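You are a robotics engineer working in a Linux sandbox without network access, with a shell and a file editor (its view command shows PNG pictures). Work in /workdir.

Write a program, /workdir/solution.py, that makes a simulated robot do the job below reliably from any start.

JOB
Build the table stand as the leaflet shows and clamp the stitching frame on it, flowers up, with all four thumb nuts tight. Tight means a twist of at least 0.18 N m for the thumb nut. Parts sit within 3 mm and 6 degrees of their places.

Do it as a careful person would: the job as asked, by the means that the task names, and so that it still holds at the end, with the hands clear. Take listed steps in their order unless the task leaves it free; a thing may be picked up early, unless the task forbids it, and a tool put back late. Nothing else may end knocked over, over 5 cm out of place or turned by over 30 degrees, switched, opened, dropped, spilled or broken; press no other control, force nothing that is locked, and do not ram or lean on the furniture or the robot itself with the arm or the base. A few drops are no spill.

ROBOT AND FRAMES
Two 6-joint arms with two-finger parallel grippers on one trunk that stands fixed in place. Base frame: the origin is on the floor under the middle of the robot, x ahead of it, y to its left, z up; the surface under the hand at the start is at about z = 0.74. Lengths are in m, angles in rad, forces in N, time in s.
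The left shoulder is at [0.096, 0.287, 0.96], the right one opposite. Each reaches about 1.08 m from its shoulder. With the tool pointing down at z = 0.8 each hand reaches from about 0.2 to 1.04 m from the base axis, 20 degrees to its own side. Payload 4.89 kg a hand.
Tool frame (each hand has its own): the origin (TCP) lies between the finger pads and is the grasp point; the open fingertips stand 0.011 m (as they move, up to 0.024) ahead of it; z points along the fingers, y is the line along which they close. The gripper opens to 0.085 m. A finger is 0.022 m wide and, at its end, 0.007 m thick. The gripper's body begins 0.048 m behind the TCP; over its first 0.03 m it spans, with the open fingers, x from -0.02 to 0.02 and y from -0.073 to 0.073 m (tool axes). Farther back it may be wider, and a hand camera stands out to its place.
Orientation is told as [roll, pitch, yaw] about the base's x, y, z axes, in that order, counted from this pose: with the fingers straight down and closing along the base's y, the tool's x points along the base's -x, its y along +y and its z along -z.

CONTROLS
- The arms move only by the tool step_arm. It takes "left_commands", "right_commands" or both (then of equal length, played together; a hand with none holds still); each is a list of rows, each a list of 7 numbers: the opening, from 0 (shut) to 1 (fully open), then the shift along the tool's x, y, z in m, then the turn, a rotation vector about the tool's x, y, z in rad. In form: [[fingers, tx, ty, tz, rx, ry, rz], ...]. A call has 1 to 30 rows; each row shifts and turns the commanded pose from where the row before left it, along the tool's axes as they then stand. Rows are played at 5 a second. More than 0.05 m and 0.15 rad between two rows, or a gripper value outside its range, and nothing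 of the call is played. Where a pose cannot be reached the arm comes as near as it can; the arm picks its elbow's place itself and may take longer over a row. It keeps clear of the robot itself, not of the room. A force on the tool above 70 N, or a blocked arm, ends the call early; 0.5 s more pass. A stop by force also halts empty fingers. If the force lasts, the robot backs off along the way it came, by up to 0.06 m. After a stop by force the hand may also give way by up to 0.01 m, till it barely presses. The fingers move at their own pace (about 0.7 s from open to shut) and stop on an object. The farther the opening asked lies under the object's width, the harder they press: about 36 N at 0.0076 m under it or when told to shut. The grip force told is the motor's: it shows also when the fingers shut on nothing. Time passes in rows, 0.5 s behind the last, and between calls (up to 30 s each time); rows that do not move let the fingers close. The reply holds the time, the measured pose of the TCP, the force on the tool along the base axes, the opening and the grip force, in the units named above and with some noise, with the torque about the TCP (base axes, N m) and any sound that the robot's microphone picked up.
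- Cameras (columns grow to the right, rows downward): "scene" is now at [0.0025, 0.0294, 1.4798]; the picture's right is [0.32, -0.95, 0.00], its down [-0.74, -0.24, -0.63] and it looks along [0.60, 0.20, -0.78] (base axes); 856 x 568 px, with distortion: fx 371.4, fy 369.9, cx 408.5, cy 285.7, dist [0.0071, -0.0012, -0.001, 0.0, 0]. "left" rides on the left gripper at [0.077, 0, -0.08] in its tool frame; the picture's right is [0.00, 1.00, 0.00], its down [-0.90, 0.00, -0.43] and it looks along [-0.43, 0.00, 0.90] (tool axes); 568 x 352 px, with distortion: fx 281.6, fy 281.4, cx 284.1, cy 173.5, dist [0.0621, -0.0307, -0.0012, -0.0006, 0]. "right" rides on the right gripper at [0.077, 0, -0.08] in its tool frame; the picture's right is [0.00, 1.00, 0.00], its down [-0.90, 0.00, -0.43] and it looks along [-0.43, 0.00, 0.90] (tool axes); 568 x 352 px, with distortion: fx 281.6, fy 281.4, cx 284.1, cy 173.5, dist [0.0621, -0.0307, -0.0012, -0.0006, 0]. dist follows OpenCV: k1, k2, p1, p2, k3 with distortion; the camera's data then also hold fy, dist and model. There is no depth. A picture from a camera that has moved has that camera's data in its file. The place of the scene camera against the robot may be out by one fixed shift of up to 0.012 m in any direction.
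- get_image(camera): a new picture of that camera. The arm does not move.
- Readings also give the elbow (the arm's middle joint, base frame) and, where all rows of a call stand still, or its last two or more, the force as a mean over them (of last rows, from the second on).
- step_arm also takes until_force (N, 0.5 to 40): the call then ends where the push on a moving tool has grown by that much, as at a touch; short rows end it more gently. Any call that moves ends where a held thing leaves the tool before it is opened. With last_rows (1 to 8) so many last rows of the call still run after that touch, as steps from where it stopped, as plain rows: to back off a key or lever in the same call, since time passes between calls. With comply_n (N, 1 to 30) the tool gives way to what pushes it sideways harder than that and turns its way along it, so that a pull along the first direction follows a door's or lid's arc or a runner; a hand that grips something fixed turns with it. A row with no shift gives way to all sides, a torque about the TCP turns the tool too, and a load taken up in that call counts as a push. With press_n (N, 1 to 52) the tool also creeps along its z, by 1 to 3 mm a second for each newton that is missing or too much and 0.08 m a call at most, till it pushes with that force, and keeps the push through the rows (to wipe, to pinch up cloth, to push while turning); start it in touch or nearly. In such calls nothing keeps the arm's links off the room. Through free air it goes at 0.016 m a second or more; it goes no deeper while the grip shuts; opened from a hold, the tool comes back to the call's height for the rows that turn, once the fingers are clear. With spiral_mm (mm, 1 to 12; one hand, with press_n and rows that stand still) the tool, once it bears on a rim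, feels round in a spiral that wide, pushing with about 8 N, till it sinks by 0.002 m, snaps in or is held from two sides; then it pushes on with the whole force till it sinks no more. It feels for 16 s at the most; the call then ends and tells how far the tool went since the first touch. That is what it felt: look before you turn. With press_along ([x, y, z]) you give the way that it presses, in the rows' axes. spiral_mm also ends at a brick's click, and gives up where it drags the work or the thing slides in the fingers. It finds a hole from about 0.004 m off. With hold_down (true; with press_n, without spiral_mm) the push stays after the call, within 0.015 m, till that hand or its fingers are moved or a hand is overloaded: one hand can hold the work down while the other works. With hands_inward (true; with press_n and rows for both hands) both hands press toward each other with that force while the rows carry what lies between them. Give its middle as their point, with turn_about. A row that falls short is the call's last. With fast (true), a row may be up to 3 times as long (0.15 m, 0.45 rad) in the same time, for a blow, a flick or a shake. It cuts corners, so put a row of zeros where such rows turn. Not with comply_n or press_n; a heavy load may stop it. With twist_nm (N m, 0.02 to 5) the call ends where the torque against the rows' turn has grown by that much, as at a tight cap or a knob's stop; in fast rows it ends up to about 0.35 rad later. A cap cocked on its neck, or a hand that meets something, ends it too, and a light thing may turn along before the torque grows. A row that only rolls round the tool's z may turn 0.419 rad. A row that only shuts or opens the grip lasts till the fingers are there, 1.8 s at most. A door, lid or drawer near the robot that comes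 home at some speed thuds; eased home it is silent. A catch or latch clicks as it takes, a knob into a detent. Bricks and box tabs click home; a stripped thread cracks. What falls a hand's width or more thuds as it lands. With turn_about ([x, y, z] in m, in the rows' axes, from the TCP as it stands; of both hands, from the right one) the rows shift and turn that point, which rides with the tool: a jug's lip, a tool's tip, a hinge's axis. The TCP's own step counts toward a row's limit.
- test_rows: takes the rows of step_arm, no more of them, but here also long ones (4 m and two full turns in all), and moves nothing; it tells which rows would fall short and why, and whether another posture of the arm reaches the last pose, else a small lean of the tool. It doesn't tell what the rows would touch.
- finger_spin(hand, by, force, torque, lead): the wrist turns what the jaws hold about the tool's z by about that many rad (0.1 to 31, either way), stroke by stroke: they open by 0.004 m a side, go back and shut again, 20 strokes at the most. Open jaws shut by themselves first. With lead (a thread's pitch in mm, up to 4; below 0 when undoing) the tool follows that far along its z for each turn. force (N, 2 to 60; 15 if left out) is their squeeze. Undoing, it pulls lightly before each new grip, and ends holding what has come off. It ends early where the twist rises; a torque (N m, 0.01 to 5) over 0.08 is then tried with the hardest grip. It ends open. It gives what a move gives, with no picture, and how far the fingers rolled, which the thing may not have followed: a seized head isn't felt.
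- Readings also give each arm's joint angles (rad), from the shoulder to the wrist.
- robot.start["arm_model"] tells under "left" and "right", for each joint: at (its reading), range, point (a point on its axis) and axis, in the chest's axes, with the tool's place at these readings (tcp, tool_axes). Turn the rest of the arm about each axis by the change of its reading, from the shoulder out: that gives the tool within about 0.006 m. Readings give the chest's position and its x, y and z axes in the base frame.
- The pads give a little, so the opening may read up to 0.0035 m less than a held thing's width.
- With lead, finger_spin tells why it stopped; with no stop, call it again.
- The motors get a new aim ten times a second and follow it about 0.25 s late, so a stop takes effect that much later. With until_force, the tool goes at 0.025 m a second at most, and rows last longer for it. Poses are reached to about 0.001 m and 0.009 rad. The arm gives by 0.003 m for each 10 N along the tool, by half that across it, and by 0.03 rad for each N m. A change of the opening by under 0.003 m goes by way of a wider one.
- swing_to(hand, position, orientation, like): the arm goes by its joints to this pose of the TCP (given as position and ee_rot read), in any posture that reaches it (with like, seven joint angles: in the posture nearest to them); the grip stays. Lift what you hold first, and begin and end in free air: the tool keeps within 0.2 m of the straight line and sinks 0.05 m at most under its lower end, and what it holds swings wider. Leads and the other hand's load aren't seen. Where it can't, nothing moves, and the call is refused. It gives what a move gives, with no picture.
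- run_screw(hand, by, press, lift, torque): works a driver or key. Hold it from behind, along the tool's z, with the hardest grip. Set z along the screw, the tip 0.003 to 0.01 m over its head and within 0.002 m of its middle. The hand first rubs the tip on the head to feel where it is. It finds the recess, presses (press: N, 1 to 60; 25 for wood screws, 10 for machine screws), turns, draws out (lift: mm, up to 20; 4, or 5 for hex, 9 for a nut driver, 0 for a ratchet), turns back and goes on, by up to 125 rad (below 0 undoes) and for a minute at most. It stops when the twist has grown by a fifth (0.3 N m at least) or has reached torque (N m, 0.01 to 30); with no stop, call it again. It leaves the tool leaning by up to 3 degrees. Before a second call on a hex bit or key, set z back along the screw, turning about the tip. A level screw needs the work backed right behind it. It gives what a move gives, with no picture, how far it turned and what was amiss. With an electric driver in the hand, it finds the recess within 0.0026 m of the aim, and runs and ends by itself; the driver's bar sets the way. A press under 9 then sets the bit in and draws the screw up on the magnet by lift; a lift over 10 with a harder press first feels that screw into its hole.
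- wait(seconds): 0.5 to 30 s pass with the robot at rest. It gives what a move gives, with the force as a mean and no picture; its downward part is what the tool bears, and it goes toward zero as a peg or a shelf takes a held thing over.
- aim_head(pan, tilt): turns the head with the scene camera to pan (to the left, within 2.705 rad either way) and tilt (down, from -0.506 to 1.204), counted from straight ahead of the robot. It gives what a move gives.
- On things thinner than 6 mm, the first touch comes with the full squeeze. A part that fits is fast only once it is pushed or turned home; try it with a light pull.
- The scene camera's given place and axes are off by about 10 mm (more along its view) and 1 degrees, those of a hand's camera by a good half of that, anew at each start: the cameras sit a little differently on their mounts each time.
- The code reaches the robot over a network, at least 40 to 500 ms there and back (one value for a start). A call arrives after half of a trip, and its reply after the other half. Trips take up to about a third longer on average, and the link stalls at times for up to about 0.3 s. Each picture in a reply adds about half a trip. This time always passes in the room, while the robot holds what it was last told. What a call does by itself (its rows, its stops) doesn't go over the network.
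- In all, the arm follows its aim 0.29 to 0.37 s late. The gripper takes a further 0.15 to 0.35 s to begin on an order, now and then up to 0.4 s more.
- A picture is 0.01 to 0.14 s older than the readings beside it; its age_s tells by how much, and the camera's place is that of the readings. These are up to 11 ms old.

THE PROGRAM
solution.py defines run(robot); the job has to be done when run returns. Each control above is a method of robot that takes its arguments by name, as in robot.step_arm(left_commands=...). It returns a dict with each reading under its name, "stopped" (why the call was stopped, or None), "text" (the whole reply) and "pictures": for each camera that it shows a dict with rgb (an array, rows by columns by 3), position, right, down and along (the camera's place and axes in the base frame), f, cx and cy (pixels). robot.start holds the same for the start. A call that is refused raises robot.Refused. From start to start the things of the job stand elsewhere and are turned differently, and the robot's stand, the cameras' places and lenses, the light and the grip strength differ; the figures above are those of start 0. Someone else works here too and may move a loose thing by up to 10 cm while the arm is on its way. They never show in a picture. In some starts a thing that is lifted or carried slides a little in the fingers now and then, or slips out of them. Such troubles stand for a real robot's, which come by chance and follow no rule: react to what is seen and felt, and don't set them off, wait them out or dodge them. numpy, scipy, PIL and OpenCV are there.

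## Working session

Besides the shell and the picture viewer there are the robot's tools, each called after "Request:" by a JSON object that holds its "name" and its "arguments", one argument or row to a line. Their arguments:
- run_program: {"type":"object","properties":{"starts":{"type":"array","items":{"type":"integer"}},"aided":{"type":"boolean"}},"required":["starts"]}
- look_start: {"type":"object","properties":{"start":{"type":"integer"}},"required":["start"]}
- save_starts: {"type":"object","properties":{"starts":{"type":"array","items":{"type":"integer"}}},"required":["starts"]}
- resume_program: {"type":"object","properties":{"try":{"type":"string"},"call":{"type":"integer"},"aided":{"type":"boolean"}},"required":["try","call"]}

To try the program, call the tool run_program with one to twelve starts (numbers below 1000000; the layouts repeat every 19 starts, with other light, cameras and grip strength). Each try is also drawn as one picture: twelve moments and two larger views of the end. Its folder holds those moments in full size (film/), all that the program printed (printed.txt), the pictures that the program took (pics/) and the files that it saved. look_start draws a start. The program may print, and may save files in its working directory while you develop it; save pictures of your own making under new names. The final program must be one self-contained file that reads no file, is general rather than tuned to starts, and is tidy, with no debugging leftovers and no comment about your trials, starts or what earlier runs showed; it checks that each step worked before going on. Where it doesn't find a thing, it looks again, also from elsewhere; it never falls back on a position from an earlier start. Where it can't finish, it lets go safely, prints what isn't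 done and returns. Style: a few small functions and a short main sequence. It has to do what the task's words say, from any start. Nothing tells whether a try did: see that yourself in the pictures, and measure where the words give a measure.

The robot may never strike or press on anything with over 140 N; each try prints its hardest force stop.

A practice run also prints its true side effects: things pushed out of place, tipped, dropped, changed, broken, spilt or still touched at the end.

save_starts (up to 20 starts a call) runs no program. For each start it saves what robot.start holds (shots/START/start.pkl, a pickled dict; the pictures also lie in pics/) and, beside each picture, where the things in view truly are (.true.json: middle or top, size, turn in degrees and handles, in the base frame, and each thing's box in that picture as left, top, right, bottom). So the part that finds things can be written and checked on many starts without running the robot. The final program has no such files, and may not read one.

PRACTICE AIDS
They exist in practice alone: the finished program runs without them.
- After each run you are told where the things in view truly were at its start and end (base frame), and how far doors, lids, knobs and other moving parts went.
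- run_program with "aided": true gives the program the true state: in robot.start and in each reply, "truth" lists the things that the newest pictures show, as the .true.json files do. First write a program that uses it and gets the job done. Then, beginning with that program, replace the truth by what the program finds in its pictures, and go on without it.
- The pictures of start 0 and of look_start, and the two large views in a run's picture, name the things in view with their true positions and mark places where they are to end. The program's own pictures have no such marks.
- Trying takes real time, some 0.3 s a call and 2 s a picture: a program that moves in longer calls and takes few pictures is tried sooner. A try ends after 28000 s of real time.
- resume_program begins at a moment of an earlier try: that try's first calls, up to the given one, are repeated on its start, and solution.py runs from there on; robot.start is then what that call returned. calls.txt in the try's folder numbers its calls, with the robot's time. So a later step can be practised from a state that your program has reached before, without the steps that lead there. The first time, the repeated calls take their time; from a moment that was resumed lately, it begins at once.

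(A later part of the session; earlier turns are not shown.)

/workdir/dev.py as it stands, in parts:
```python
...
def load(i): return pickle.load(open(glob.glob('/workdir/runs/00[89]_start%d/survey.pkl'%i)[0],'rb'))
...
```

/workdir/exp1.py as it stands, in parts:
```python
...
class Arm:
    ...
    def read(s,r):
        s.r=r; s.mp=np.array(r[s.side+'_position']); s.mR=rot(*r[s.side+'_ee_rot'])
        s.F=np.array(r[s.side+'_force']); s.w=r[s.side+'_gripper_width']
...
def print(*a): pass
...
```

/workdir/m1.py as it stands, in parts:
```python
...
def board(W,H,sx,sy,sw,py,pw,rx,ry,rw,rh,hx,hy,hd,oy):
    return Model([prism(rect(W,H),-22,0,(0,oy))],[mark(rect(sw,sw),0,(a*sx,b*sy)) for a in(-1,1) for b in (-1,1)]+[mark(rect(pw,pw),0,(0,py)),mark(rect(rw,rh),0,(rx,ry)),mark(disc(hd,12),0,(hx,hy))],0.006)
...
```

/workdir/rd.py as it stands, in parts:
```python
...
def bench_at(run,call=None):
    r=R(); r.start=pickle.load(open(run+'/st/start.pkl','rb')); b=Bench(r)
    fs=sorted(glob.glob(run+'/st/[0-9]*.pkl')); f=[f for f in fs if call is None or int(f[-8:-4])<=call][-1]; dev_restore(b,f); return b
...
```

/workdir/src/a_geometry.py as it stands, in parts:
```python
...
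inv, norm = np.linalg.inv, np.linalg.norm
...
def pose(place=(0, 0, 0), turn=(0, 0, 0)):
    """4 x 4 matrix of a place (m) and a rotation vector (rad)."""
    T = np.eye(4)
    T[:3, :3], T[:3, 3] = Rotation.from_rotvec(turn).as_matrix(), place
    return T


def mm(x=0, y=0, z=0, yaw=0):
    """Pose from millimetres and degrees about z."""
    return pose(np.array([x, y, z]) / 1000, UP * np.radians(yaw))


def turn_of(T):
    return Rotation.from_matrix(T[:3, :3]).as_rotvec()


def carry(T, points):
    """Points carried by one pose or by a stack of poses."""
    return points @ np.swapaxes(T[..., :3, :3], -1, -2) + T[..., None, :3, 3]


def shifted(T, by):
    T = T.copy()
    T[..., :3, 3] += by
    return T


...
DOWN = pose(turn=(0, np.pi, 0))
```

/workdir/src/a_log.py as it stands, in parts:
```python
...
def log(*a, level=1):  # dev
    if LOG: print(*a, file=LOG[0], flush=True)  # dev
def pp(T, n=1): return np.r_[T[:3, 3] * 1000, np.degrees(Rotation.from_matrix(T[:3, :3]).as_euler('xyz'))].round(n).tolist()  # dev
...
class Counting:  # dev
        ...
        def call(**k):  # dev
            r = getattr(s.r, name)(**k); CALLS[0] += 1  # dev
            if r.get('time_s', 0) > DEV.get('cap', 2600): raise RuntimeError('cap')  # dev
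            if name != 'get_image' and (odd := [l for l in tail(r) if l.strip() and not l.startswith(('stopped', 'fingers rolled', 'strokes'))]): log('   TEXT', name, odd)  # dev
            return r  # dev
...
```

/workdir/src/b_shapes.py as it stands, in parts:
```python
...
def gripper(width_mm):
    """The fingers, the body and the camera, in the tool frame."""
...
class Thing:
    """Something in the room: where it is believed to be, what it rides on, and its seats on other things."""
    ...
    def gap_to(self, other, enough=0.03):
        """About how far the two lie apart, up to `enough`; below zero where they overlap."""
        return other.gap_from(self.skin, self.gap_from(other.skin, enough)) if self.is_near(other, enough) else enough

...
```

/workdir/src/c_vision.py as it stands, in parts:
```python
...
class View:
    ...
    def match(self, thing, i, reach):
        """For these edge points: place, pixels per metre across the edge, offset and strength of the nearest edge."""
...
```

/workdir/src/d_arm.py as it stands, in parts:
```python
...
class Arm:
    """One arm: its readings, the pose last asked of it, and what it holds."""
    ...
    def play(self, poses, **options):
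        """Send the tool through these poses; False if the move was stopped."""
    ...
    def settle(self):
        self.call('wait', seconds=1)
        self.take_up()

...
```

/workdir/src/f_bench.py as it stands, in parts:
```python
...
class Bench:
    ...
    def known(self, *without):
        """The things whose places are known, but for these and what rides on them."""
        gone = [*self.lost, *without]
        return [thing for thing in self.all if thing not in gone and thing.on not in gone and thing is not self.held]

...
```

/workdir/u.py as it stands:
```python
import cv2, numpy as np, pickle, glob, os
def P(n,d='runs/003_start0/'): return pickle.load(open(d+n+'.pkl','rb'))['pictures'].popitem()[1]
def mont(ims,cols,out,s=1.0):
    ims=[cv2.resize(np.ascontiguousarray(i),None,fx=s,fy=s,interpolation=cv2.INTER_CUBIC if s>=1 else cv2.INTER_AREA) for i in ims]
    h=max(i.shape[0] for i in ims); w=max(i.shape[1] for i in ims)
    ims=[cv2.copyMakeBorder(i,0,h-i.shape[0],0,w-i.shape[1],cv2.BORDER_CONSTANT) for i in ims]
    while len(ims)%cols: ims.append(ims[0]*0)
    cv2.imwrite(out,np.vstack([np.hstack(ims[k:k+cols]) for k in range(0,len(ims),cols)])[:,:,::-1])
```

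```bash
cd /workdir; cat tab.py; cat sh.py; cat ov.py; cat rd.py
```

```text
import re,sys,glob
for d in sorted(glob.glob('runs/%s_start*'%sys.argv[1])):
    print('==',d[5:]); kind=None; out=[]; ctx=None
    for l in open(d+'/log.txt'):
        m=re.match(r'(dish|pincushion|leg|side bar|frame|toe clamp|thumb nut|chart post|card) \[.*?\] (True|False) (\S+) (\w)',l)
        if m: out.append('\n%-5s%s%s %s'%(m[1].split()[-1][:4],m[4],'' if m[2]=='True' else '*',m[3]))
        elif l.startswith('  seen'): ctx='S'
        elif l.startswith('  in hand'): ctx='H'
        elif l.startswith('  placed'): ctx='P'
        elif l.startswith('     firm'):
            m=re.match(r'\s+firm (\S+) (\[.*?\]) free (\S+) (\[.*?\])',l); a,b=eval(m[2]),eval(m[4]); f=float(m[3])>1.2*float(m[1])
            out.append(' %s%.0f'%(ctx,100*float(m[1]))+('(%.1f)'%max(map(abs,a[:3])) if max(map(abs,a[:3]))>1.2 else '')+('/%.0f%s'%(100*float(m[3]),[round(x) for x in b]) if float(m[3])>1.12*float(m[1]) else ''))
        elif l.startswith('    peck'): out.append('.')
        elif l.startswith('  stand'):
            m=re.match(r'\s+stand (\S+) (\d+) (\[.*\])',l); a=eval(m[3]); out.append(' st%.0f'%(100*float(m[1]))+('(%.1f)'%max(map(abs,a[:2])) if max(map(abs,a[:2]))>.9 else ''))
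        elif l.startswith('SETBACK'): out.append(' !')
    print(re.sub(r'\n(\w+) *(?=\w)',lambda m:' | '+m[1]+' ',''.join(out))[:int(sys.argv[2]) if len(sys.argv)>2 else 9999])
# sh.py out cols run:n[:cx,cy,r] ... raw crops
import sys,pickle,cv2,numpy as np
from u import mont
ims=[]
for a in sys.argv[3:]:
    f=a.split(':'); p,w=pickle.load(open('runs/%s/st/p%03d.pkl'%(f[0],int(f[1])),'rb')); im=p['rgb']
    if len(f)>2:
        cx,cy,r=map(int,f[2].split(',')); k=200/r
        im=cv2.warpAffine(im,np.array([[k,0,200-cx*k],[0,k,200-cy*k]]),(400,400),flags=cv2.INTER_CUBIC)
    im=np.ascontiguousarray(im); cv2.putText(im,f[0][4:]+':'+f[1],(3,14),0,.5,(255,255,0),1); ims.append(im)
mont(ims,int(sys.argv[2]),'v/%s.png'%sys.argv[1],1)
# overlays from fits.pkl
from t8 import *
def fits(run): return pickle.load(open('runs/%s/st/fits.pkl'%run,'rb'))
_b={}
def bench(run):
    if run not in _b: _b[run]=bench_at('runs/'+run)
    return _b[run]
def V(run,n): return view_of(bench(run),'runs/'+run,n)
if __name__=='__main__':
    ims=[]
    for a in sys.argv[2:]:
        run,n,*w=a.split(':'); v=V(run,int(n)); f=[f for f in fits(run) if f[0]==int(n)][0]
        t=Thing(f[1],f[2+int(w[0] if w else 1)]); im=zoom(v,t,400,int(w[1]) if len(w)>1 else 10); cv2.putText(im,a[4:],(3,14),0,.5,(255,255,0),1); ims.append(im)
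    mont(ims,int(sys.argv[1]),'v/s.png',1)
from dev import *
import dev
class R: pass
def bench_at(run,call=None):
    r=R(); r.start=pickle.load(open(run+'/st/start.pkl','rb')); b=Bench(r)
    fs=sorted(glob.glob(run+'/st/[0-9]*.pkl')); f=[f for f in fs if call is None or int(f[-8:-4])<=call][-1]; dev_restore(b,f); return b
def view_of(b,run,n):
    p,w=pickle.load(open(run+'/st/p%03d.pkl'%n,'rb'))
    side=min(b.arms,key=lambda a:abs(a.camera.K[0,0]-p['f'])+abs(a.camera.K[0,2]-p['cx'])+(0 if p.get('name',a.side)==a.side else 9)) if 'side' not in p else b.arms[p['side']!='left']
    return View(p,side.camera,w)
```

```bash
cd /workdir; cat > lg.sh <<'E'
#!/bin/bash
# lg.sh run from to : filtered log
grep -v "   mount \|   miss \|   pic \|   travel \|^  review\|^  board\|joints allow" runs/$1/log.txt | awk 'f||/^====/{f=1;print}' | sed 's/np.float64//g; s/stopped in row/row/; s/the force on the tool changed by as much as was asked; the commanded/UF/' | cut -c1-${4:-190} | sed -n "${2:-1},${3:-400}p"
E
cat > tab.py <<'E'
import re,sys,glob
pat=sys.argv[1] if 'start' in sys.argv[1] else sys.argv[1]+'_start*'
for d in sorted(glob.glob('runs/'+pat)):
    print('==',d[5:]); out=[]
    for l in open(d+'/log.txt'):
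        l=l.replace('np.float64','')
        m=re.match(r'(dish|pincushion|leg|side bar|frame|toe clamp|thumb nut|chart post|card) \[.*?\] (True|False) (\S+) (\w)',l)
        if m: out.append(' | %s%s%s'%(m[1].split()[-1][:4],m[4].upper(),'' if m[2]=='True' else '*')); continue
        m=re.match(r'  (seen|in hand|placed [a-z ]+?) ([\d.]+) (\[.*?\])',l)
        if m:
            a=eval(m[3]); big=max(map(abs,a[:3]))>1.5 or max(map(abs,a[3:]))>2.5
            if big or float(m[2])<.6: out.append(' %s%.0f'%(m[1][0].upper(),100*float(m[2]))+(str([round(x) for x in a]).replace(' ','') if big else ''))
        elif l.startswith('    peck'): out.append('.')
        elif l.startswith('    spiral'): out.append('@')
        elif l.startswith('    spin'): out.append('o')
        elif l.startswith('  stand'):
            m=re.match(r'\s+stand (\S+) (\d+) (\[.*\])',l); a=eval(m[3])
            if max(map(abs,a[:2]))>.9 or float(m[1])<.5: out.append(' st%.0f'%(100*float(m[1]))+'(%.1f)'%max(map(abs,a[:2])))
        elif l.startswith('SETBACK'): out.append(' !<%s>'%l[8:48].strip())
    print(''.join(out)[:int(sys.argv[2]) if len(sys.argv)>2 else 9999])
E
python tab.py 013
```

```text
== 013_start1
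 | dishR. | pincL* S49[2,-2,0,0,0,0] I58[2,0,1,0,-8,0]......@ | pincR st74(1.0). | legR. | legL. | legL. | legL. | barL. | barL st80(0.9).. | framL. | clamL. | clamL.... | clamL. | clamL I73[-2,0,0,0,0,0]. | nutLooo | nutL I77[-2,0,0,0,0,0]o st70(1.1)oo | nutL S45ooo | nutLooo | postL. | cardR S70[0,-4,0,0,0,0] I72[-2,0,5,0,0,0].
== 013_start11
 | dishL. | pincR. | legL. | legL I67[0,0,5,0,0,0]. | legL I67[0,0,16,0,0,0]. | legL. | barL. | barL. | framL I59.................. | clamL. | clamL. P59 | clamL st68(1.1). P57 | clamL. P57 | nutLoo | nutLoo | nutLoo | nutRoo | postL. | cardL I78[-2,0,10,0,0,0]. P85[-1,1,0,0,0,-6] P79[4,0,6,0,-8,0] P56 P50 P38
== 013_start13
 | dishL. | pincR. | legL. | legL... | legR. | legL. | barL. | barL. | framL. | clamL. | clamL.. | clamL. | clamL*. | clamL. | nutL S71[2,0,0,0,0,0]ooo | nutLooo | nutLooo | nutL !<the left arm was stopped: stopped in row> | nutL !<the left arm was stopped: stopped in row> | nutL !<the left arm was stopped: stopped in row> | nutL !<the left arm was stopped: stopped in row> | nutL !<the left arm was stopped: stopped in row> | nutL !<the left arm was stopped: stopped in row>
== 013_start14
 | dishL. | pincR. | legL. | legL... | legL. | legL. | barL. | barL st76(0.9). | framL... | clamL.... | clamL. P59 | clamL. | clamL. P41[0,2,0,0,0,4] | nutLooo | nutLooo | nutLo P59oo | nutLooo | postL... | cardL S70[-2,-2,0,0,0,0] I77[-2,0,10,0,0,0].oooo P78[4,0,7,0,-8,0] P35 P70[0,2,0,0,0,0]
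== 013_start16
 | dishL. | pincL.. | legL I56. | legL. | legL......@ I69[0,0,13,0,0,0]. | legR I58. | barL !<the side bar slipped out> | barL. | barL. | framL I56. | clamL. P56 | clamL I72[-2,0,2,0,3,0]... P49 | clamL. P59 | clamR I84[1,0,3,0,-4,0]. P58 | nutLoo | nutLoo | nutL S48oo | nutLoo | postR. | cardR S76[2,-2,0,0,0,0]......@ P75[0,-1,0,0,0,4] P85[0,0,0,0,0,-4] P62[2,0,0,0,0,0] P51 P58 P45[-1,0,0,0,0,-3] P41
== 013_start18
 | dishL. | pincL I68[-2,0,2,0,0,0].... | legL.. | legL. | legL.. | legR st76(1.6). | barL. | barL. | framL. | clamL. P52 | clamL. P56 | clamL. | clamL.. P59 | nutLooo | nutLooo | nutLooo | nutLo P57oo | postL.. | cardR st69(1.0). P59 P56 P58
== 013_start19
 | dishL.@ | pincL.@ | legL.@ | legL.@ | legL.@ | legL.@ | barL. | barL.. | framL..... | clamL st73(1.1).@ P59[1,3,0,0,0,1] !<the toe clamp does not sit in its place> | clamL.@. P58[-1,2,0,0,0,0] | clamL.@ | clamL !<the toe clamp is not in the grip> | clamL.@.@. P57 | nutLooo | nutLooo | nutLooo | nutLooo | postL. | cardL S72[0,-2,0,0,0,0]. P68[0,3,0,0,0,0] P84[-1,1,0,0,0,4]
== 013_start2
 | dishL I57. | pincL. | legL S67[0,-1,0,0,0,4]. | legL S70[1,-1,0,0,0,4]. | legL. | legL. | barL !<the side bar slipped out> | barL. | barL. | framL. | clamL. P51 | clamL. | clamL. P54 | clamL. P57 | nutLooo !<the nut does not turn: it turns too hard>ooooo !<the nut does not turn: it turns too hard>oo !<the nut does not turn: it turns too hard>o !<the nut does not turn: it turns too hard>o !<the nut does not turn: it turns too hard>o !<the nut does not turn: it turns too hard>
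== 013_start23
 | dishL I59. | pincL. | legL !<dev drop> | legL S63[0,0,0,0,0,-4] I59. | legL S70[0,0,0,0,0,3]. | legR st76(0.9). !<no leg can be taken> !<no leg can be taken> !<no leg can be taken> !<no leg can be taken> !<no leg can be taken> !<no leg can be taken>
== 013_start25
 | dishL !<dev drop> | dishL I59. | pincR st67(1.0). | legL S79[0,0,0,0,0,3] I75[0,0,25,0,0,0]. !<the leg slipped out> | legL S76[-1,-1,0,0,0,4] I52 st30(2.4)......@ st17(0.7) I72[-1,0,0,0,6,0]......@ I73[-1,0,-1,0,9,0] st73(5.5)......@ !<the leg does not go in> I46......@ | legL S27[-9,-3,0,0,0,26] !<the leg is not where it was> | legL. | legR S65[1,0,0,0,0,-3] st73(1.1). !<no leg can be taken> !<no leg can be taken> !<no leg can be taken> !<no leg can be taken> !<no leg can be taken> !<no leg can be taken>
== 013_start26
 | dishL.. | pincR st84(1.1).... | legL st93(1.4). | legL. | legL.. | legL. | barL... | barL... | framL..... | clamL. | clamL !<the toe clamp is not in the grip> | clamL. P59 | clamL.... | clamL. | nutLoo | nutLooo | nutLoo | nutLoo | postL. | cardL. P54 P88[0,0,0,0,0,-3] P58[-1,0,0,0,0,-4] P59
== 013_start28
 | dishL. | pincL !<dev drop> | pincR* S76[2,0,0,0,-6,-6] I66[2,0,-3,0,0,0]. | pincL S2 !<the pincushion is not where it was> !<no pincushion can be taken> !<no pincushion can be taken> !<no pincushion can be taken> !<no pincushion can be taken>
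```

```bash
cd /workdir; for s in 14 11; do echo == $s; grep -v "   mount \|   miss \|   travel \|joints allow" runs/013_start$s/log.txt | awk '/^card /{f=1} f{print}' | sed 's/np.float64//g' | cut -c1-210 | head -75; done
```

```text
== 14
card [0.0, 122.0, 152.0, 0.0, 0.0, 0.0] True 0.39 left [778.8, -103.4, 747.3, 0.0, 0.0, -89.8] [0.0, -0.0, 68.3, 180.0, 0.0, 0.0] 0.019 
      pic 83 call 358
  seen 0.7 [-2.0, -2.2, 0.0, -0.0, 0.0, -0.0]
  gripped 1.6 of 1.5 [-0.1 -0.1  0.3] 1432.3
      pic 84 call 363
  in hand 0.77 [-1.9, -0.0, 10.4, 0.0, 0.0, -0.0] of 0.68 0.77 0.79
  stand 0.64 503 [-0.05, 0.03, 0.0, 0.0, 0.0, -0.09]
  seat 0.76 146 [-0.12, 0.17, -0.0, 0.0, 0.0, 0.02]
    peck 0 [0.38, -0.16, 7.52, 0.0, 0.12, 0.05] F [-0.8 -0.3 -0.3] M [0.01 0.01 0.01] 1445.8
    lower [-0.28, 0.44, 1.02, 0.46, 0.12, 0.05] [-0.4  1.3  4.9] [0.22 0.04 0.  ] 1447.6
      pic 85 call 369
  placed card 0.87 [-0.5, 0.1, 0.0, 0.0, 0.0, 0.0] of 0.87 0.88
==== call 369 cpu 93 real 1930
visit thumb nut 0.14 left
      pic 86 call 371
  stand 0.76 491 [0.45, 0.15, 0.0, 0.0, 0.0, 0.02]
    spin [550.6, 385.5, 920.7, -179.9, 0.0, -164.7] [ 0.1 -0.5 -0.3] 0.0396 1483.4 ['fingers rolled: 0.0', 'strokes: 2', 'stopped: the twist at the wrist rose to the torque asked for']
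visit thumb nut 0.14 left
      pic 87 call 377
  stand 0.72 329 [-0.59, -0.11, 0.0, 0.0, 0.0, -0.03]
    spin [547.4, 155.7, 918.7, -180.0, 0.0, 178.3] [0.5 0.1 0. ] 0.0389 1520.1 ['fingers rolled: 0.0', 'strokes: 2', 'stopped: the twist at the wrist rose to the torque asked for']
visit thumb nut 0.14 left
      pic 88 call 383
  stand 0.63 712 [0.41, -0.11, 0.0, 0.0, 0.0, -0.05]
    spin [745.4, 383.4, 917.9, 179.8, 0.3, -154.8] [-0.5 -0.1 -0.6] 0.0388 1555.5 ['fingers rolled: 0.017', 'strokes: 2', 'stopped: the twist at the wrist rose to the torque asked for']
visit thumb nut 0.14 left
      pic 89 call 389
  stand 0.59 680 [-0.22, -0.09, 0.0, 0.0, 0.0, 0.07]
    spin [742.8, 154.9, 919.4, 179.9, 0.2, -175.0] [-0.7  0.2  0.5] 0.0385 1592.4 ['fingers rolled: 0.0', 'strokes: 2', 'stopped: the twist at the wrist rose to the torque asked for']
      pic 90 call 395
      pic 91 call 397
      pic 92 call 399
      pic 93 call 401
  placed leg 0.89 [0.2, 1.1, 0.0, 0.0, 0.0, -1.6] of 0.89 0.9
  placed leg 0.71 [0.4, 0.0, 0.0, 0.0, 0.0, -0.2] of 0.71 0.65
  placed chart post 0.76 [0.3, 0.0, 0.0, 0.0, 0.0, -0.4] of 0.76 0.78
  placed card 0.78 [4.4, 0.2, 6.8, -0.4, -7.7, 0.3] of 0.45 0.78
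  placed frame 0.82 [-0.2, 0.2, 0.0, 0.0, 0.0, 0.2] of 0.82 0.82
  placed side bar 0.77 [0.3, 0.2, 0.0, 0.0, 0.0, -0.1] of 0.77 0.68
  placed side bar 0.78 [-0.3, -0.4, 0.0, 0.0, 0.0, 0.2] of 0.78 0.82
  placed dish 0.75 [0.8, 1.2, 0.0, 0.0, 0.0, 0.2] of 0.75 0.74
  placed pincushion 0.9 [0.4, 0.0, 0.0, 0.0, 0.0, 0.0] of 0.9 0.91
  placed toe clamp 0.65 [-0.6, -0.2, 0.0, 0.0, 0.0, 0.4] of 0.65 0.7
  placed toe clamp 0.62 [0.2, 1.1, 0.0, 0.0, 0.0, 0.8] of 0.62 0.62
  placed toe clamp 0.69 [0.3, -0.1, 0.0, 0.0, 0.0, -0.2] of 0.69 0.72
  placed toe clamp 0.75 [-0.2, 0.5, 0.0, 0.0, 0.0, -0.4] of 0.75 0.79
  placed thumb nut 0.74 [-0.0, 0.1, 0.0, 0.0, 0.0, 0.0] of 0.74 0.79
  placed thumb nut 0.35 [-0.1, -0.8, 0.0, 0.0, 0.0, 0.0] of 0.35 0.35
  placed thumb nut 0.7 [0.2, 1.7, 0.0, 0.0, 0.0, 0.0] of 0.7 0.71
  placed thumb nut 0.7 [-0.1, -0.3, 0.0, 0.0, 0.0, 0.0] of 0.7 0.82
== 11
card [0.0, 122.0, 152.0, 0.0, 0.0, 0.0] True 0.08 left [680.4, -170.9, 747.9, 0.0, 0.0, -90.1] [0.0, -0.0, 68.3, 180.0, 0.0, 0.0] 0.019 
      pic 84 call 374
  seen 0.73 [-0.4, -1.1, 0.0, -0.0, 0.0, 0.3]
  gripped 1.8 of 1.5 [-0.4 -0.2  0.1] 1448.2
      pic 85 call 379
  in hand 0.78 [-2.0, -0.2, 9.6, 0.1, 0.0, -0.0] of 0.74 0.78 0.82
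  stand 0.68 486 [0.68, -0.37, 0.0, 0.0, 0.0, -0.08]
  seat 0.76 144 [-0.3, 0.03, -0.0, 0.0, 0.0, -0.39]
    peck 0 [0.49, -0.12, 6.42, 0.17, 0.11, -0.08] F [ 0.5  0.7 -0.6] M [ 0.03 -0.01 -0.02] 1459.3
   stopped stopped in row 5 (left hand): the force on the tool changed by as much as was asked; the commanded p [-0.8  0.2  1.3] [583.9, 322.3, 970.8, 179.6, -0.8, 179.3] 0.0018
    lower [-0.57, -0.3, 1.12, 0.29, 0.91, -0.14] [-0.8  0.2  1.3] [0.   0.03 0.04] 1461.1
      pic 86 call 385
  placed card 0.88 [-0.2, -0.2, 0.0, 0.0, 0.0, -0.5] of 0.88 0.88
==== call 385 cpu 81 real 1901
      pic 87 call 387
      pic 88 call 389
      pic 89 call 391
      pic 90 call 393
  placed leg 0.68 [0.5, -0.1, 0.0, 0.0, 0.0, 0.0] of 0.68 0.68
  placed leg 0.85 [-0.8, 0.8, 0.0, 0.0, 0.0, -5.6] of 0.85 0.86
  placed leg 0.81 [-0.2, 0.1, 0.0, 0.0, 0.0, -1.0] of 0.81 0.81
  placed chart post 0.78 [-0.2, -0.3, 0.0, 0.0, 0.0, -0.3] of 0.78 0.78
  placed card 0.79 [3.7, -0.0, 5.8, 0.2, -7.6, -0.3] of 0.44 0.79
  placed frame 0.74 [0.1, -0.1, 0.0, 0.0, 0.0, 0.3] of 0.74 0.77
  placed side bar 0.77 [0.8, 0.3, 0.0, 0.0, 0.0, -0.0] of 0.77 0.8
  placed side bar 0.7 [0.5, 0.4, 0.0, 0.0, 0.0, 0.4] of 0.7 0.7
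  placed dish 0.79 [-0.2, -0.1, 0.0, 0.0, 0.0, -0.1] of 0.79 0.76
  placed pincushion 0.89 [-0.2, 0.2, 0.0, 0.0, 0.0, -0.0] of 0.89 0.89
  placed toe clamp 0.56 [-0.1, 0.1, 0.0, 0.0, 0.0, 0.4] of 0.56 0.63
  placed toe clamp 0.63 [0.2, 0.4, 0.0, 0.0, 0.0, 0.4] of 0.63 0.71
  placed toe clamp 0.61 [1.1, 0.1, 0.0, 0.0, 0.0, 0.6] of 0.61 0.62
  placed toe clamp 0.5 [-0.5, -0.2, 0.0, 0.0, 0.0, -0.4] of 0.5 0.64
  placed thumb nut 0.38 [1.3, 1.0, 0.0, 0.0, 0.0, -0.0] of 0.38 0.44
  placed thumb nut 0.77 [0.5, -0.3, 0.0, 0.0, 0.0, -0.0] of 0.77 0.78
  placed thumb nut 0.72 [-0.4, 0.1, 0.0, 0.0, 0.0, -0.0] of 0.72 0.72
  placed thumb nut 0.86 [-0.1, 0.4, 0.0, 0.0, 0.0, -0.0] of 0.86 0.86
```

```bash
cd /workdir; export OMP_NUM_THREADS=1 OPENBLAS_NUM_THREADS=1; python sh.py a 3 013_start14:83 013_start14:84 013_start14:85 013_start11:84 013_start11:85 013_start11:86 013_start14:90 013_start14:91 013_start14:92
```

```text
(no output)
```

View /workdir/v/a.png

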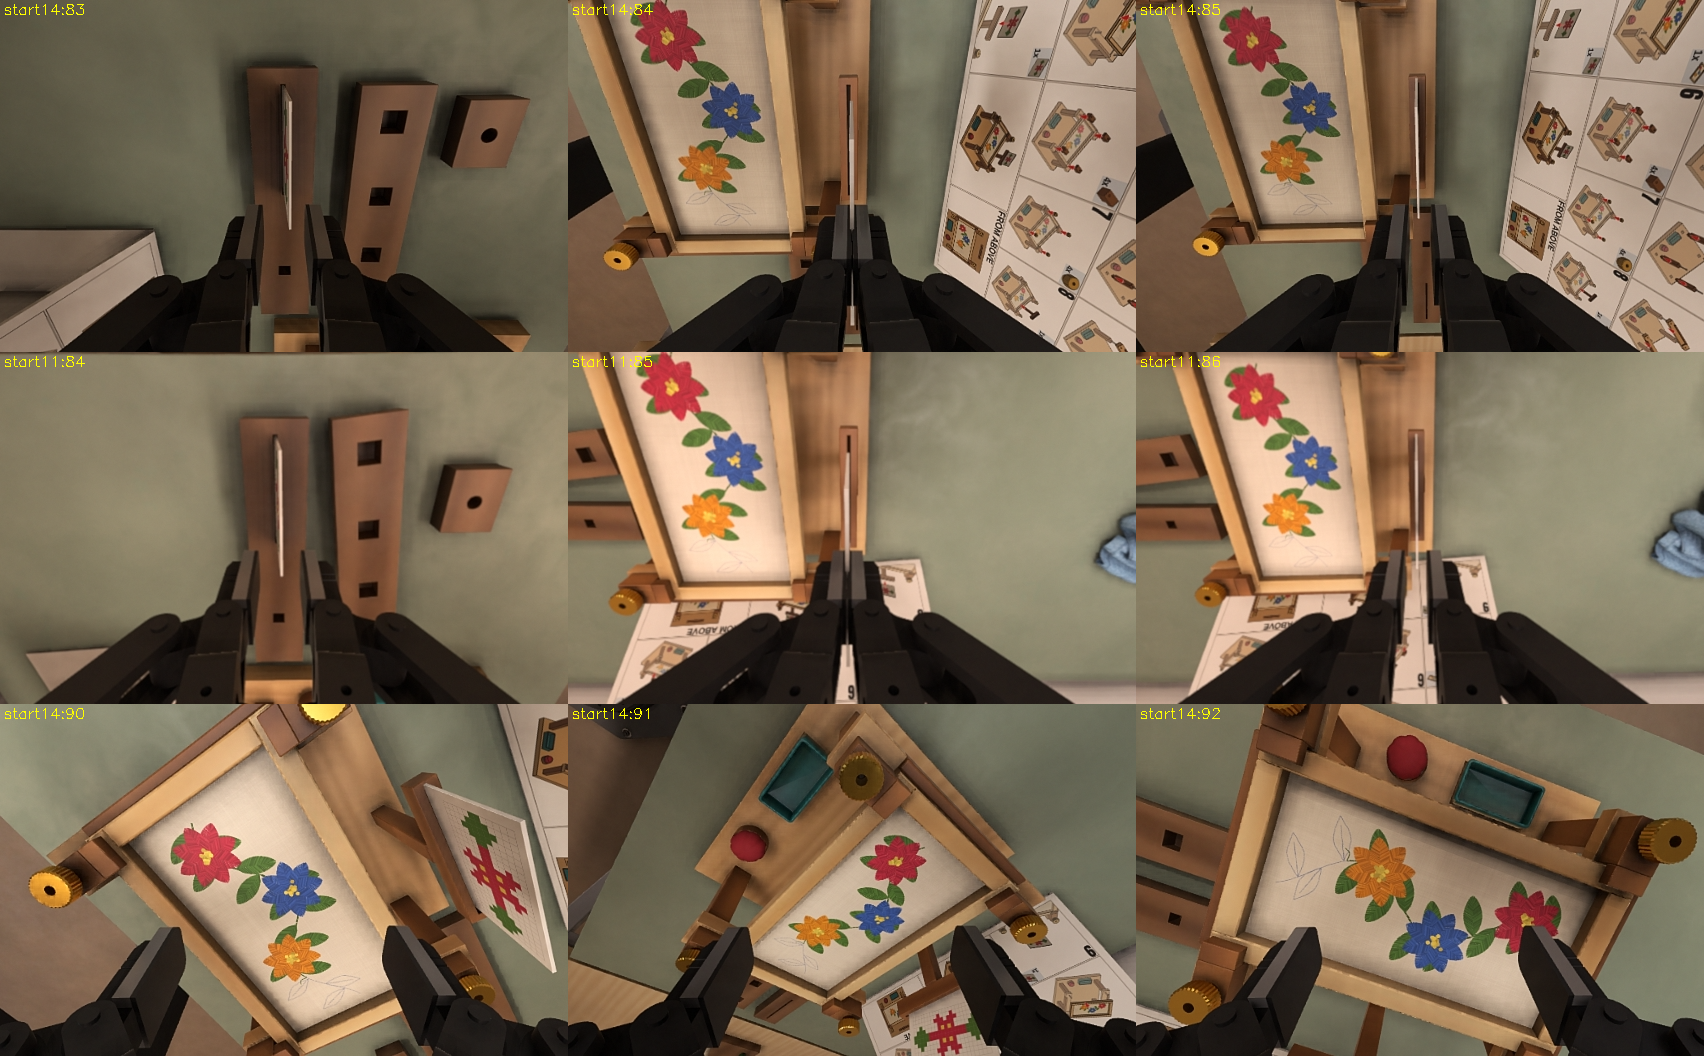

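```bash
cd /workdir; cat > l2.sh <<'E'
#!/bin/bash
# l2.sh run pattern nth lines [width]: log from the nth line matching the pattern
grep -v "   mount \|   miss \|   travel \|joints allow\|^  review" runs/$1/log.txt | awk -v p="$2" -v n=$3 '$0~p{c++} c>=n{print}' | sed 's/np.float64//g; s/stopped in row/row/; s/the force on the tool changed by as much as was asked; the commanded/UF/; s/\.0,/,/g; s/\.0\]/]/g' | awk '/^      pic/{printf "<p%s c%s>",$2,$4; next}{print}' | cut -c1-${5:-200} | head -$4
E
chmod +x l2.sh; ./l2.sh 013_start13 '^thumb nut' 4 14; echo; ./l2.sh 013_start25 '^leg' 1 60
```

```text
thumb nut [-115, -97, 148, 0, 0, 0] True 0.55 left [618.9, 31.5, 739.2, 0, 0, 14.1] [-0, -0, 29, -180, 0, -105] 0.043 
<p78 c324>  seen 0.76 [0.5, -0.5, 0, 0, 0, -0]
   stopped row 3 (left hand): UF p [ 0.1 -1.4  0.9] [619.5, 30.2, 787.9, -179.9, 0.3, -91] 0.0443
SETBACK the left arm was stopped: row 3 (left hand): UF pose now lies on the row'
<p79 c331><p80 c333><p81 c335><p82 c337>visit toe clamp 0.3 left
<p83 c339>  stand 0.74 717 [0.04, -0.14, 0, 0, 0, -0.03]
  gripped 24.1 of 24.0 [-0.1 -0.1  0.1] 1376.5
thumb nut [-115, -97, 148, 0, 0, 0] True 0.53 left [619.6, 30.8, 739.2, 0, 0, 28.1] [-0, -0, 29, -180, 0, -120] 0.043 
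<p84 c345>  seen 0.8 [0.1, 0.5, 0, 0, 0, -0]
   stopped row 3 (left hand): UF p [0.5 0.  2.2] [619.5, 31, 788.6, 179.8, -0.2, -91.8] 0.0439
SETBACK the left arm was stopped: row 3 (left hand): UF pose now lies on the row'
<p85 c352><p86 c354><p87 c356><p88 c358>visit toe clamp 0.3 left
<p89 c360>  stand 0.75 714 [0.3, -0.15, 0, 0, 0, -0.06]
  gripped 23.8 of 24.0 [0.  0.2 0.1] 1435.6

leg [115, 97, 7, 0, 0, 0] True 0.0 left [651.4, -138.3, 744.6, 0, 0, -88.8] [0, -0, 107.1, 180, 0, 0] 0.042 
<p32 c95>  seen 0.79 [-0.5, -0.3, 0, 0, 0, 2.6]
  gripped 23.8 of 24.0 [0.  0.  0.6] 241.8
<p33 c100>  in hand 0.75 [0.2, 0.3, 25.2, -0.1, 0, 0] of 0.59 0.75 0.68
  tip 0.43 58 [ 0.72  0.03 -0.  ]
  stand 0.85 117 [0.8, -0.46, 0, 0, 0, 0.03]
  seat 0.88 184 [0.03, 0.03, -0, 0, 0, 0]
    peck 0 [0.36, 0.2, 9.21, -0.06, 0.06, -0.02] F [ 0.  -0.3 -0.1] M [-0.03  0.03  0.01] 252.6
   stopped row 5 (left hand): UF p [-0.6  0.   0.1] [678.8, 94.8, 882.6, -179.9, 0, -179.9] 0.0053
SETBACK the leg slipped out
<p34 c108><p35 c110><p36 c112><p37 c114>  recall leg leg rack 0.52 [-5.6, 5.4, -0, -0.1, 0.1, 5.8]
leg [115, 97, 7, 0, 0, 0] True 0.0 left [648.3, -5.2, 744.6, 0, 0, -89.5] [0, -0, 107.1, 180, 0, 0] 0.042 
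<p38 c116>  seen 0.76 [-0.7, -0.6, 0, 0, 0, 3.8]
  gripped 24.2 of 24.0 [ 0.3 -0.9  0.1] 287.1
<p39 c121>  in hand 0.52 [-0.9, -0, -0, 0.1, 0, -0] of 0.52 0.53 0.61
  tip 0.51 62 [ 2.35 -0.25  0.  ]
  stand 0.3 113 [-0.28, 2.44, 0, 0, 0, 1.11]
  seat 0.19 177 [0.01, -0.12, -0, 0, 0, 0.02]
    peck 0 [-0.73, -3.31, 24.7, -0.32, -0.22, -0.1] F [ -4.5 -19.3  35.9] M [0.03 0.13 0.03] 297.1
    peck 1 [-0.43, 0.79, 15.1, 0.76, 0.07, 0.04] F [-0.7 -9.6 15.7] M [0.27 0.13 0.06] 300.1
    peck 2 [0.17, -0.71, 14.8, 1.17, 0.36, 0.16] F [-3.9 -6.6 15.2] M [0.41 0.27 0.12] 303.2
    peck 3 [1.87, -0.81, 15.1, 0.71, -0.22, 0.04] F [-1.7 -6.  10.6] M [0.37 0.06 0.08] 306.3
    peck 4 [-1.93, -1.31, 14.7, 0.71, -0.22, 0.04] F [-0.7 -4.5 10.4] M [0.23 0.1  0.06] 309.4
    peck 5 [2.07, -1.71, 15.2, 0.88, -0.22, 0.04] F [-2.2 -4.   8.9] M [ 0.25 -0.02  0.03] 312.5
<p40 c138>  in hand 0.67 [0.4, -0.1, 0, 0, 0, -0] of 0.67 0.68 0.68
  tip 0.58 62 [ 0.12 -0.32 -0.  ]
  stand 0.17 126 [-0.21, 0.68, 0, 0, 0, 0.01]
<p41 c140><p42 c142><p43 c144><p44 c146>  search board 2 [(0.81, [602, 232, 740, 0, 0, -79])]
<p45 c148>  in hand 0.72 [-1.1, 0.4, -0.3, 0, 6.1, 0] of 0.43 0.47 0.72
  tip 0.57 66 [ 0.06 -0.09 -0.01]
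  stand 0.79 114 [0.08, 0.06, 0, 0, 0, 0.04]
  seat 0.83 183 [-0.02, 0.01, 0, 0, 0, 0.01]
    peck 0 [-0.71, -0.58, 23.58, 0.72, -1.2, -0.06] F [-10.1   2.8  32.6] M [ 0.6  -0.29  0.1 ] 363.7
    peck 1 [-1.71, 0.62, 16.1, 0.23, -1.06, -0.24] F [-7.3 -0.7 17.9] M [ 0.3  -0.1   0.04] 366.8
    peck 2 [-0.51, -0.58, 16.6, 0.22, -1, -0.24] F [-7.2 -0.5 16.6] M [ 0.23 -0.1   0.12] 369.8
    peck 3 [0.39, 0.52, 16.4, -0.06, -0.71, -0.15] F [-9.5 -0.9 15.9] M [0.19 0.07 0.05] 372.9
    peck 4 [-1.41, 0.52, 15.9, 0.23, -1.06, -0.24] F [-6.4  0.9 15.1] M [ 0.25 -0.18  0.11] 376.0
    peck 5 [0.99, 0.12, 16.5, -0.04, -0.82, -0.26] F [-7.6  0.1 15.1] M [0.15 0.07 0.04] 379.0
<p46 c165>  in hand 0.73 [-1.2, 0.3, -1.1, -0.2, 8.6, 0.1] of 0.34 0.45 0.73
  tip 0.62 68 [ 0.51  0.15 -0.13]
  stand 0.73 99 [1.34, 5.54, 0, 0, 0, 1.2]
  seat 0.77 163 [-0.43, 0.08, 0, 0, 0, 0.07]
    peck 0 [-1.01, -1.87, 23.22, 0.46, -0.7, 0.14] F [-16.   -2.1  33.2] M [ 0.45 -0.13  0.14] 400.1
    peck 1 [-1.61, 0.03, 16.6, -0.16, -0.71, 0.08] F [-10.1  -0.7  17.9] M [ 0.22 -0.04  0.14] 403.2
    peck 2 [-0.21, -1.17, 16.5, -0.11, -0.41, -0] F [-11.   -1.3  17.7] M [0.2  0.03 0.08] 406.3
    peck 3 [0.99, 0.83, 16.4, -0.15, -0.24, 0.05] F [-11.1  -0.5  15.5] M [0.16 0.14 0.05] 409.3
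    peck 4 [-1.11, 0.03, 15.9, 0.02, -1.03, 0.05] F [-5.4 -0.1 14.7] M [ 0.31 -0.14  0.05] 412.4
    peck 5 [2.09, -0.27, 16.6, -0.17, -0.13, -0] F [-9.5 -0.8 15.3] M [0.19 0.13 0.03] 415.5
SETBACK the leg does not go in
<p47 c184><p48 c186><p49 c188><p50 c190><p51 c192>  in hand 0.46 [1, -0.2, 0, 0, 0, -0] of 0.46 0.5 0.57
  tip 0.23 68 [ 5.42 -0.17 -1.65]
    peck 0 [-0.16, -0.41, 14.55, -0.03, -0.7, -0.09] F [ 0.4  0.7 18.2] M [0.04 0.06 0.01] 460.6
    peck 1 [-0.46, -0.21, 13.2, -0.06, -0.21, -0.12] F [-2.   1.  14.7] M [ 0.    0.21 -0.04] 463.7
    peck 2 [1.24, -0.21, 12.7, 0.11, -0.2, -0.12] F [-1.4  2.2 14.3] M [ 0.13  0.26 -0.05] 466.8
    peck 3 [-1.06, 0.59, 12.8, -0.06, -0.32, -0.09] F [-1.7  1.6 12.7] M [-0.01  0.18 -0.06] 469.8
    peck 4 [-0.36, -1.91, 13.1, 0.13, -0.47, -0.08] F [-0.2  1.5 12.4] M [0.13 0.04 0.  ] 472.9
    peck 5 [0.24, 1.09, 12.3, 0.12, -0.31, -0.09] F [-1.7  2.6 12.1] M [ 0.04  0.17 -0.03] 476.0
leg [115, 97, 7, 0, 0, 0] True 0.0 left [647.7, -4.6, 744.6, 0, 0, -85.7] [0, -0, 107.1, 180, 0, 0] 0.042 
<p52 c211>  seen 0.27 [-9, -3.4, 0, 0, 0, 25.8]
SETBACK the leg is not where it was
```

```bash
cd /workdir; export OMP_NUM_THREADS=1 OPENBLAS_NUM_THREADS=1; python sh.py a 3 013_start13:78 013_start13:79 013_start13:80 013_start13:81 013_start13:82 013_start13:84; ls runs/013_start13/film | head -20; cat t12.py | head -30
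```

```text
00_0s.png
01_47s.png
02_85s.png
03_150s.png
04_215s.png
05_308s.png
06_435s.png
07_604s.png
08_963s.png
09_1189s.png
10_1406s.png
11_1638s.png
from dev import *
class R: pass
ims=[]
for i in map(int,sys.argv[1:]):
    o,s=load(i); r=R(); r.start=s; b=Bench(r); dev_restore(b,'v/bench%d.pkl'%i)
    im=np.full((560,760,3),255,np.uint8); f=lambda p:np.c_[(0.8-p[:,1])*650,(1.08-p[:,0])*650].astype(np.int32)
    for t in b.known():
        for c,V in t.shape.solids:
            cv2.polylines(im,[cv2.convexHull(f(carry(t.T,V.reshape(-1,3))))],True,{'toe clamp':(200,0,0),'thumb nut':(200,150,0),'pincushion':(255,0,255)}.get(t.kind,(0,0,0)),1)
    for k,s in enumerate(b.spots[:20]): cv2.putText(im,str(k),tuple(map(int,f(np.array([s]))[0])),0,.4,(0,120,0),1)
    cv2.putText(im,str(i),(3,20),0,.7,(0,0,255),2); ims.append(im)
mont(ims,2,'v/s.png',1)
```

View /workdir/v/a.png

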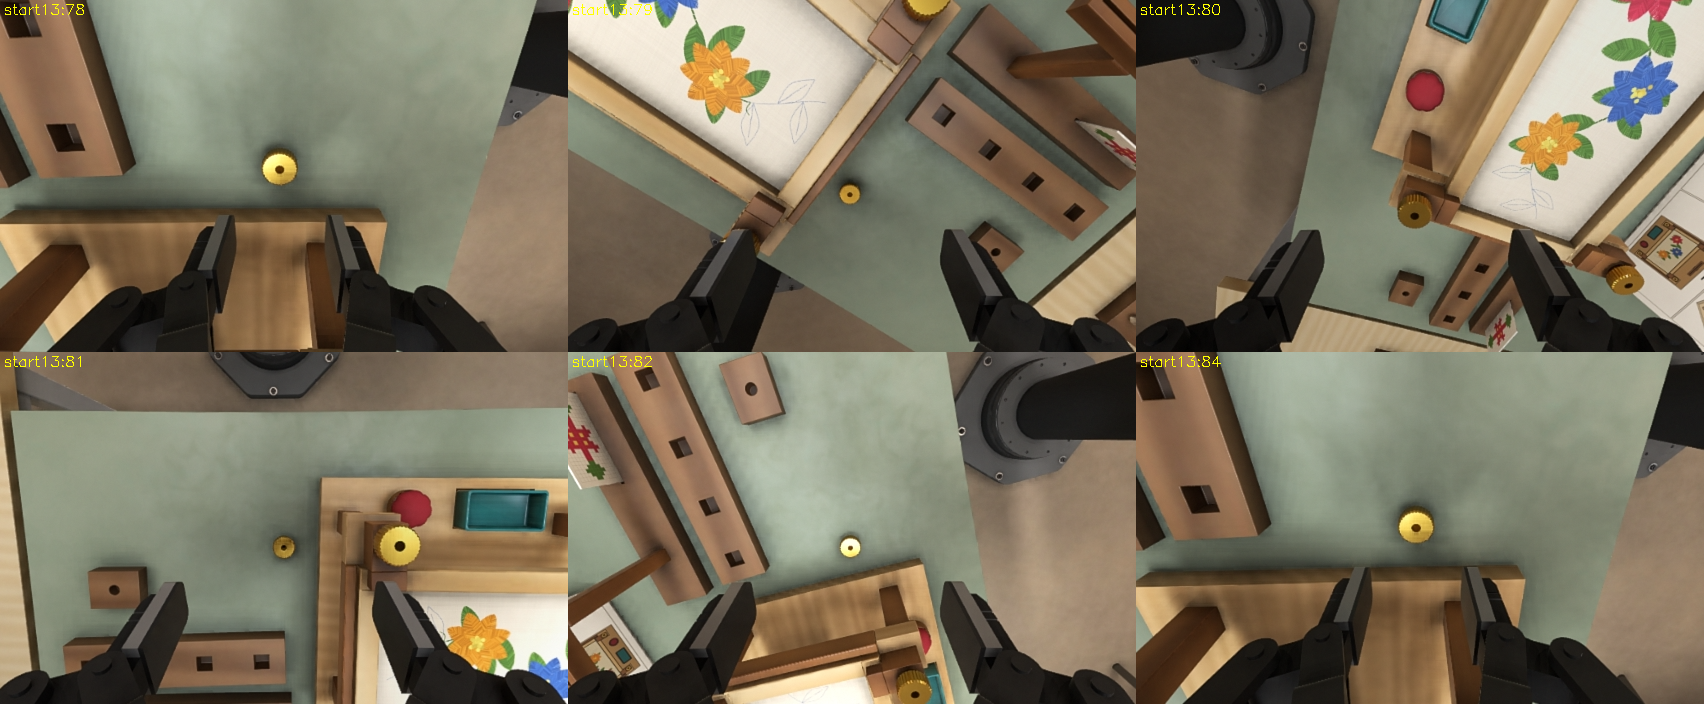

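```bash
cd /workdir; export OMP_NUM_THREADS=1 OPENBLAS_NUM_THREADS=1; cat dev.py | head -30; cat > /tmp/a.py <<'E'
from rd import *
b=bench_at('runs/013_start13')
tr=pickle.load(open('runs/013_start13/st/trace.pkl','rb'))
print(pp(b.board.T))
T=pose((.6195,.0302,.7879),Rotation.from_euler('xyz',[-179.9,.3,-91],degrees=True).as_rotvec())
hand=Thing('hand',T,gripper(44))
for t in b.known():
    g=hand.gap_to(t,0.02)
    if g<0.02:
        P=carry(inv(T),t.skin); 
        print(t.kind,round(g*1000,1),(P.min(0)*1000).round(0),(P.max(0)*1000).round(0))
E
cp /tmp/a.py a.py; python a.py; python -c "
from PIL import Image
im=Image.open('runs/013_start13/film/10_1406s.png');print(im.size)"
```

```text
import glob,pickle,json,time,sys,os
for f in sorted(glob.glob('/workdir/src/[a-%s]_*.py'%os.environ.get('UPTO','z'))): exec(compile(open(f).read(),f,'exec'))
from u import mont
np.set_printoptions(precision=2,suppress=True,linewidth=200)
def load(i): return pickle.load(open(glob.glob('/workdir/runs/00[89]_start%d/survey.pkl'%i)[0],'rb'))
def truth(i):
    out={}
    for f in glob.glob('/workdir/shots/%d/pics/*.true.json'%i):
        for t in json.load(open(f))['things']: out[t['name'],tuple(t['centre'])]=t
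    return list(out.values())
def draw(v,things,others=()):
    im=cv2.resize(np.clip(v.image,0,255).astype('uint8'),None,fx=2,fy=2,interpolation=cv2.INTER_CUBIC)
    for t in things:
        X=carry(t.T,t.shape.points[v.shown(t,[o for o in others if o is not t])])
        for p in v.project(X)*2+.5: cv2.circle(im,(int(round(p[0])),int(round(p[1]))),1,(255,0,255),-1)
    return im
def crop(v,t,others=(),size=280,pad=12):
    im=draw(v,[t],others); uv=v.project(carry(t.T,t.shape.corners))*2; c=(uv.min(0)+uv.max(0))/2; r=min(np.ptp(uv,axis=0).max()/2+pad*2,600)
    return cv2.warpAffine(im,np.array([[size/2/r,0,size/2-c[0]*size/2/r],[0,size/2/r,size/2-c[1]*size/2/r]]),(size,size),flags=cv2.INTER_LINEAR)
[687.7, 216.1, 739.2, 0.0, 0.0, -91.0]
frame 7.2 [-317. -140.  -89.] [-58.  10. -73.]
side bar 8.5 [ -87. -179.  -82.] [-48.  49. -63.]
thumb nut 10.6 [-14. -12.  32.] [12. 14. 49.]
(640, 400)
```

View /workdir/runs/013_start13/film/10_1406s.png

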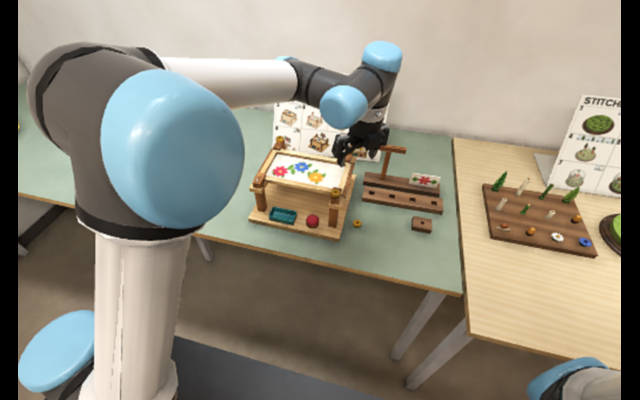

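```bash
cd /workdir; export OMP_NUM_THREADS=1 OPENBLAS_NUM_THREADS=1; python t12.py 13 0 >/dev/null; grep -n "" runs/013_start13/calls.txt | sed -n 323,328p | cut -c1-200; cp solution.py sol_013.py; cp -r src src_013
```

```text
323:323 1327.8 s step_arm
324:324 1328.3 s get_image
325:325 1332.4 s step_arm
326:326 1334.4 s wait
327:327 1336.1 s step_arm
328:328 1338.2 s step_arm
```

View /workdir/start0/pics/000_scene.png

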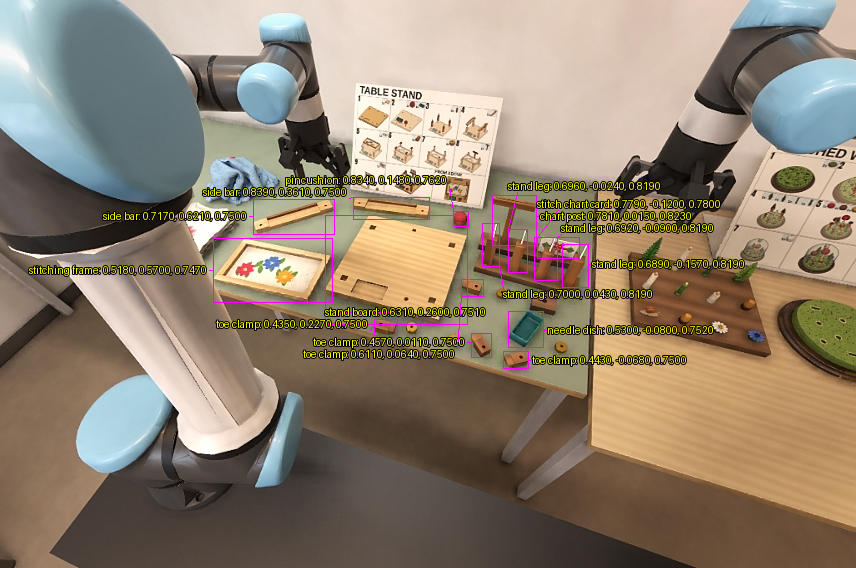

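```bash
cd /workdir; cat > solution.py <<'E'
import glob
for f in sorted(glob.glob('/workdir/src/[a-d]_*.py')): exec(compile(open(f).read(),f,'exec'))
def run(robot):
    arm=Arm(robot,'right'); arm.opening=0.044
    for roll in (180,135,90):
        R=pose(turn=(0,-np.pi/2,0))@DOWN@mm(yaw=roll)
        for x in (0.47,0.49,0.51,0.53,0.55):
            T=pose((x,-0.36,0.84))@pose(turn=(0,0,0.0))@R
            if x==0.47:
                H=shifted(T,(0,0,.12))
                try: arm.call('swing_to',hand='right',position=H[:3,3].tolist(),orientation=Rotation.from_matrix((H@DOWN)[:3,:3]).as_euler('xyz').tolist())
                except Setback as e: print(e); break
                arm.settle()
            def line(a,b,step):
                n=int(max(norm(a[:3,3]-b[:3,3])/step,norm(turn_of(inv(a)@b))/.1))+1
                return [pose(a[:3,3]+(b-a)[:3,3]*k/n,turn_of(a@pose(turn=turn_of(inv(a)@b)*k/n))) for k in range(1,n+1)]
            arm.play(line(arm.aim,T,.03)+[T]*2); f0,m0=arm.force,arm.torque
            E=shifted(T,(0,0,-.085))
            arm.play(line(arm.aim,E,.005),until_force=5)
            st=bool(arm.stopped); z0=arm.tool[2,3]
            arm.play([shifted(arm.aim,(0,0,-.002))]*4); arm.call('wait',seconds=1)
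            F,M=arm.force-f0,arm.torque-m0
            print(roll,x,st,pp(arm.tool),'h',round(1000*(z0-.7395),1),'F',F.round(1),'at z',round(1000*-M[1]/F[2]),'y',round(1000*M[0]/F[2]),'edge',round(1000*(arm.tool[0,3]-M[1]/F[2])))
            arm.play(line(arm.aim,T,.03))
        arm.play(line(arm.aim,shifted(T,(0,0,.12)),.03))
E
```

```text
(no output)
```

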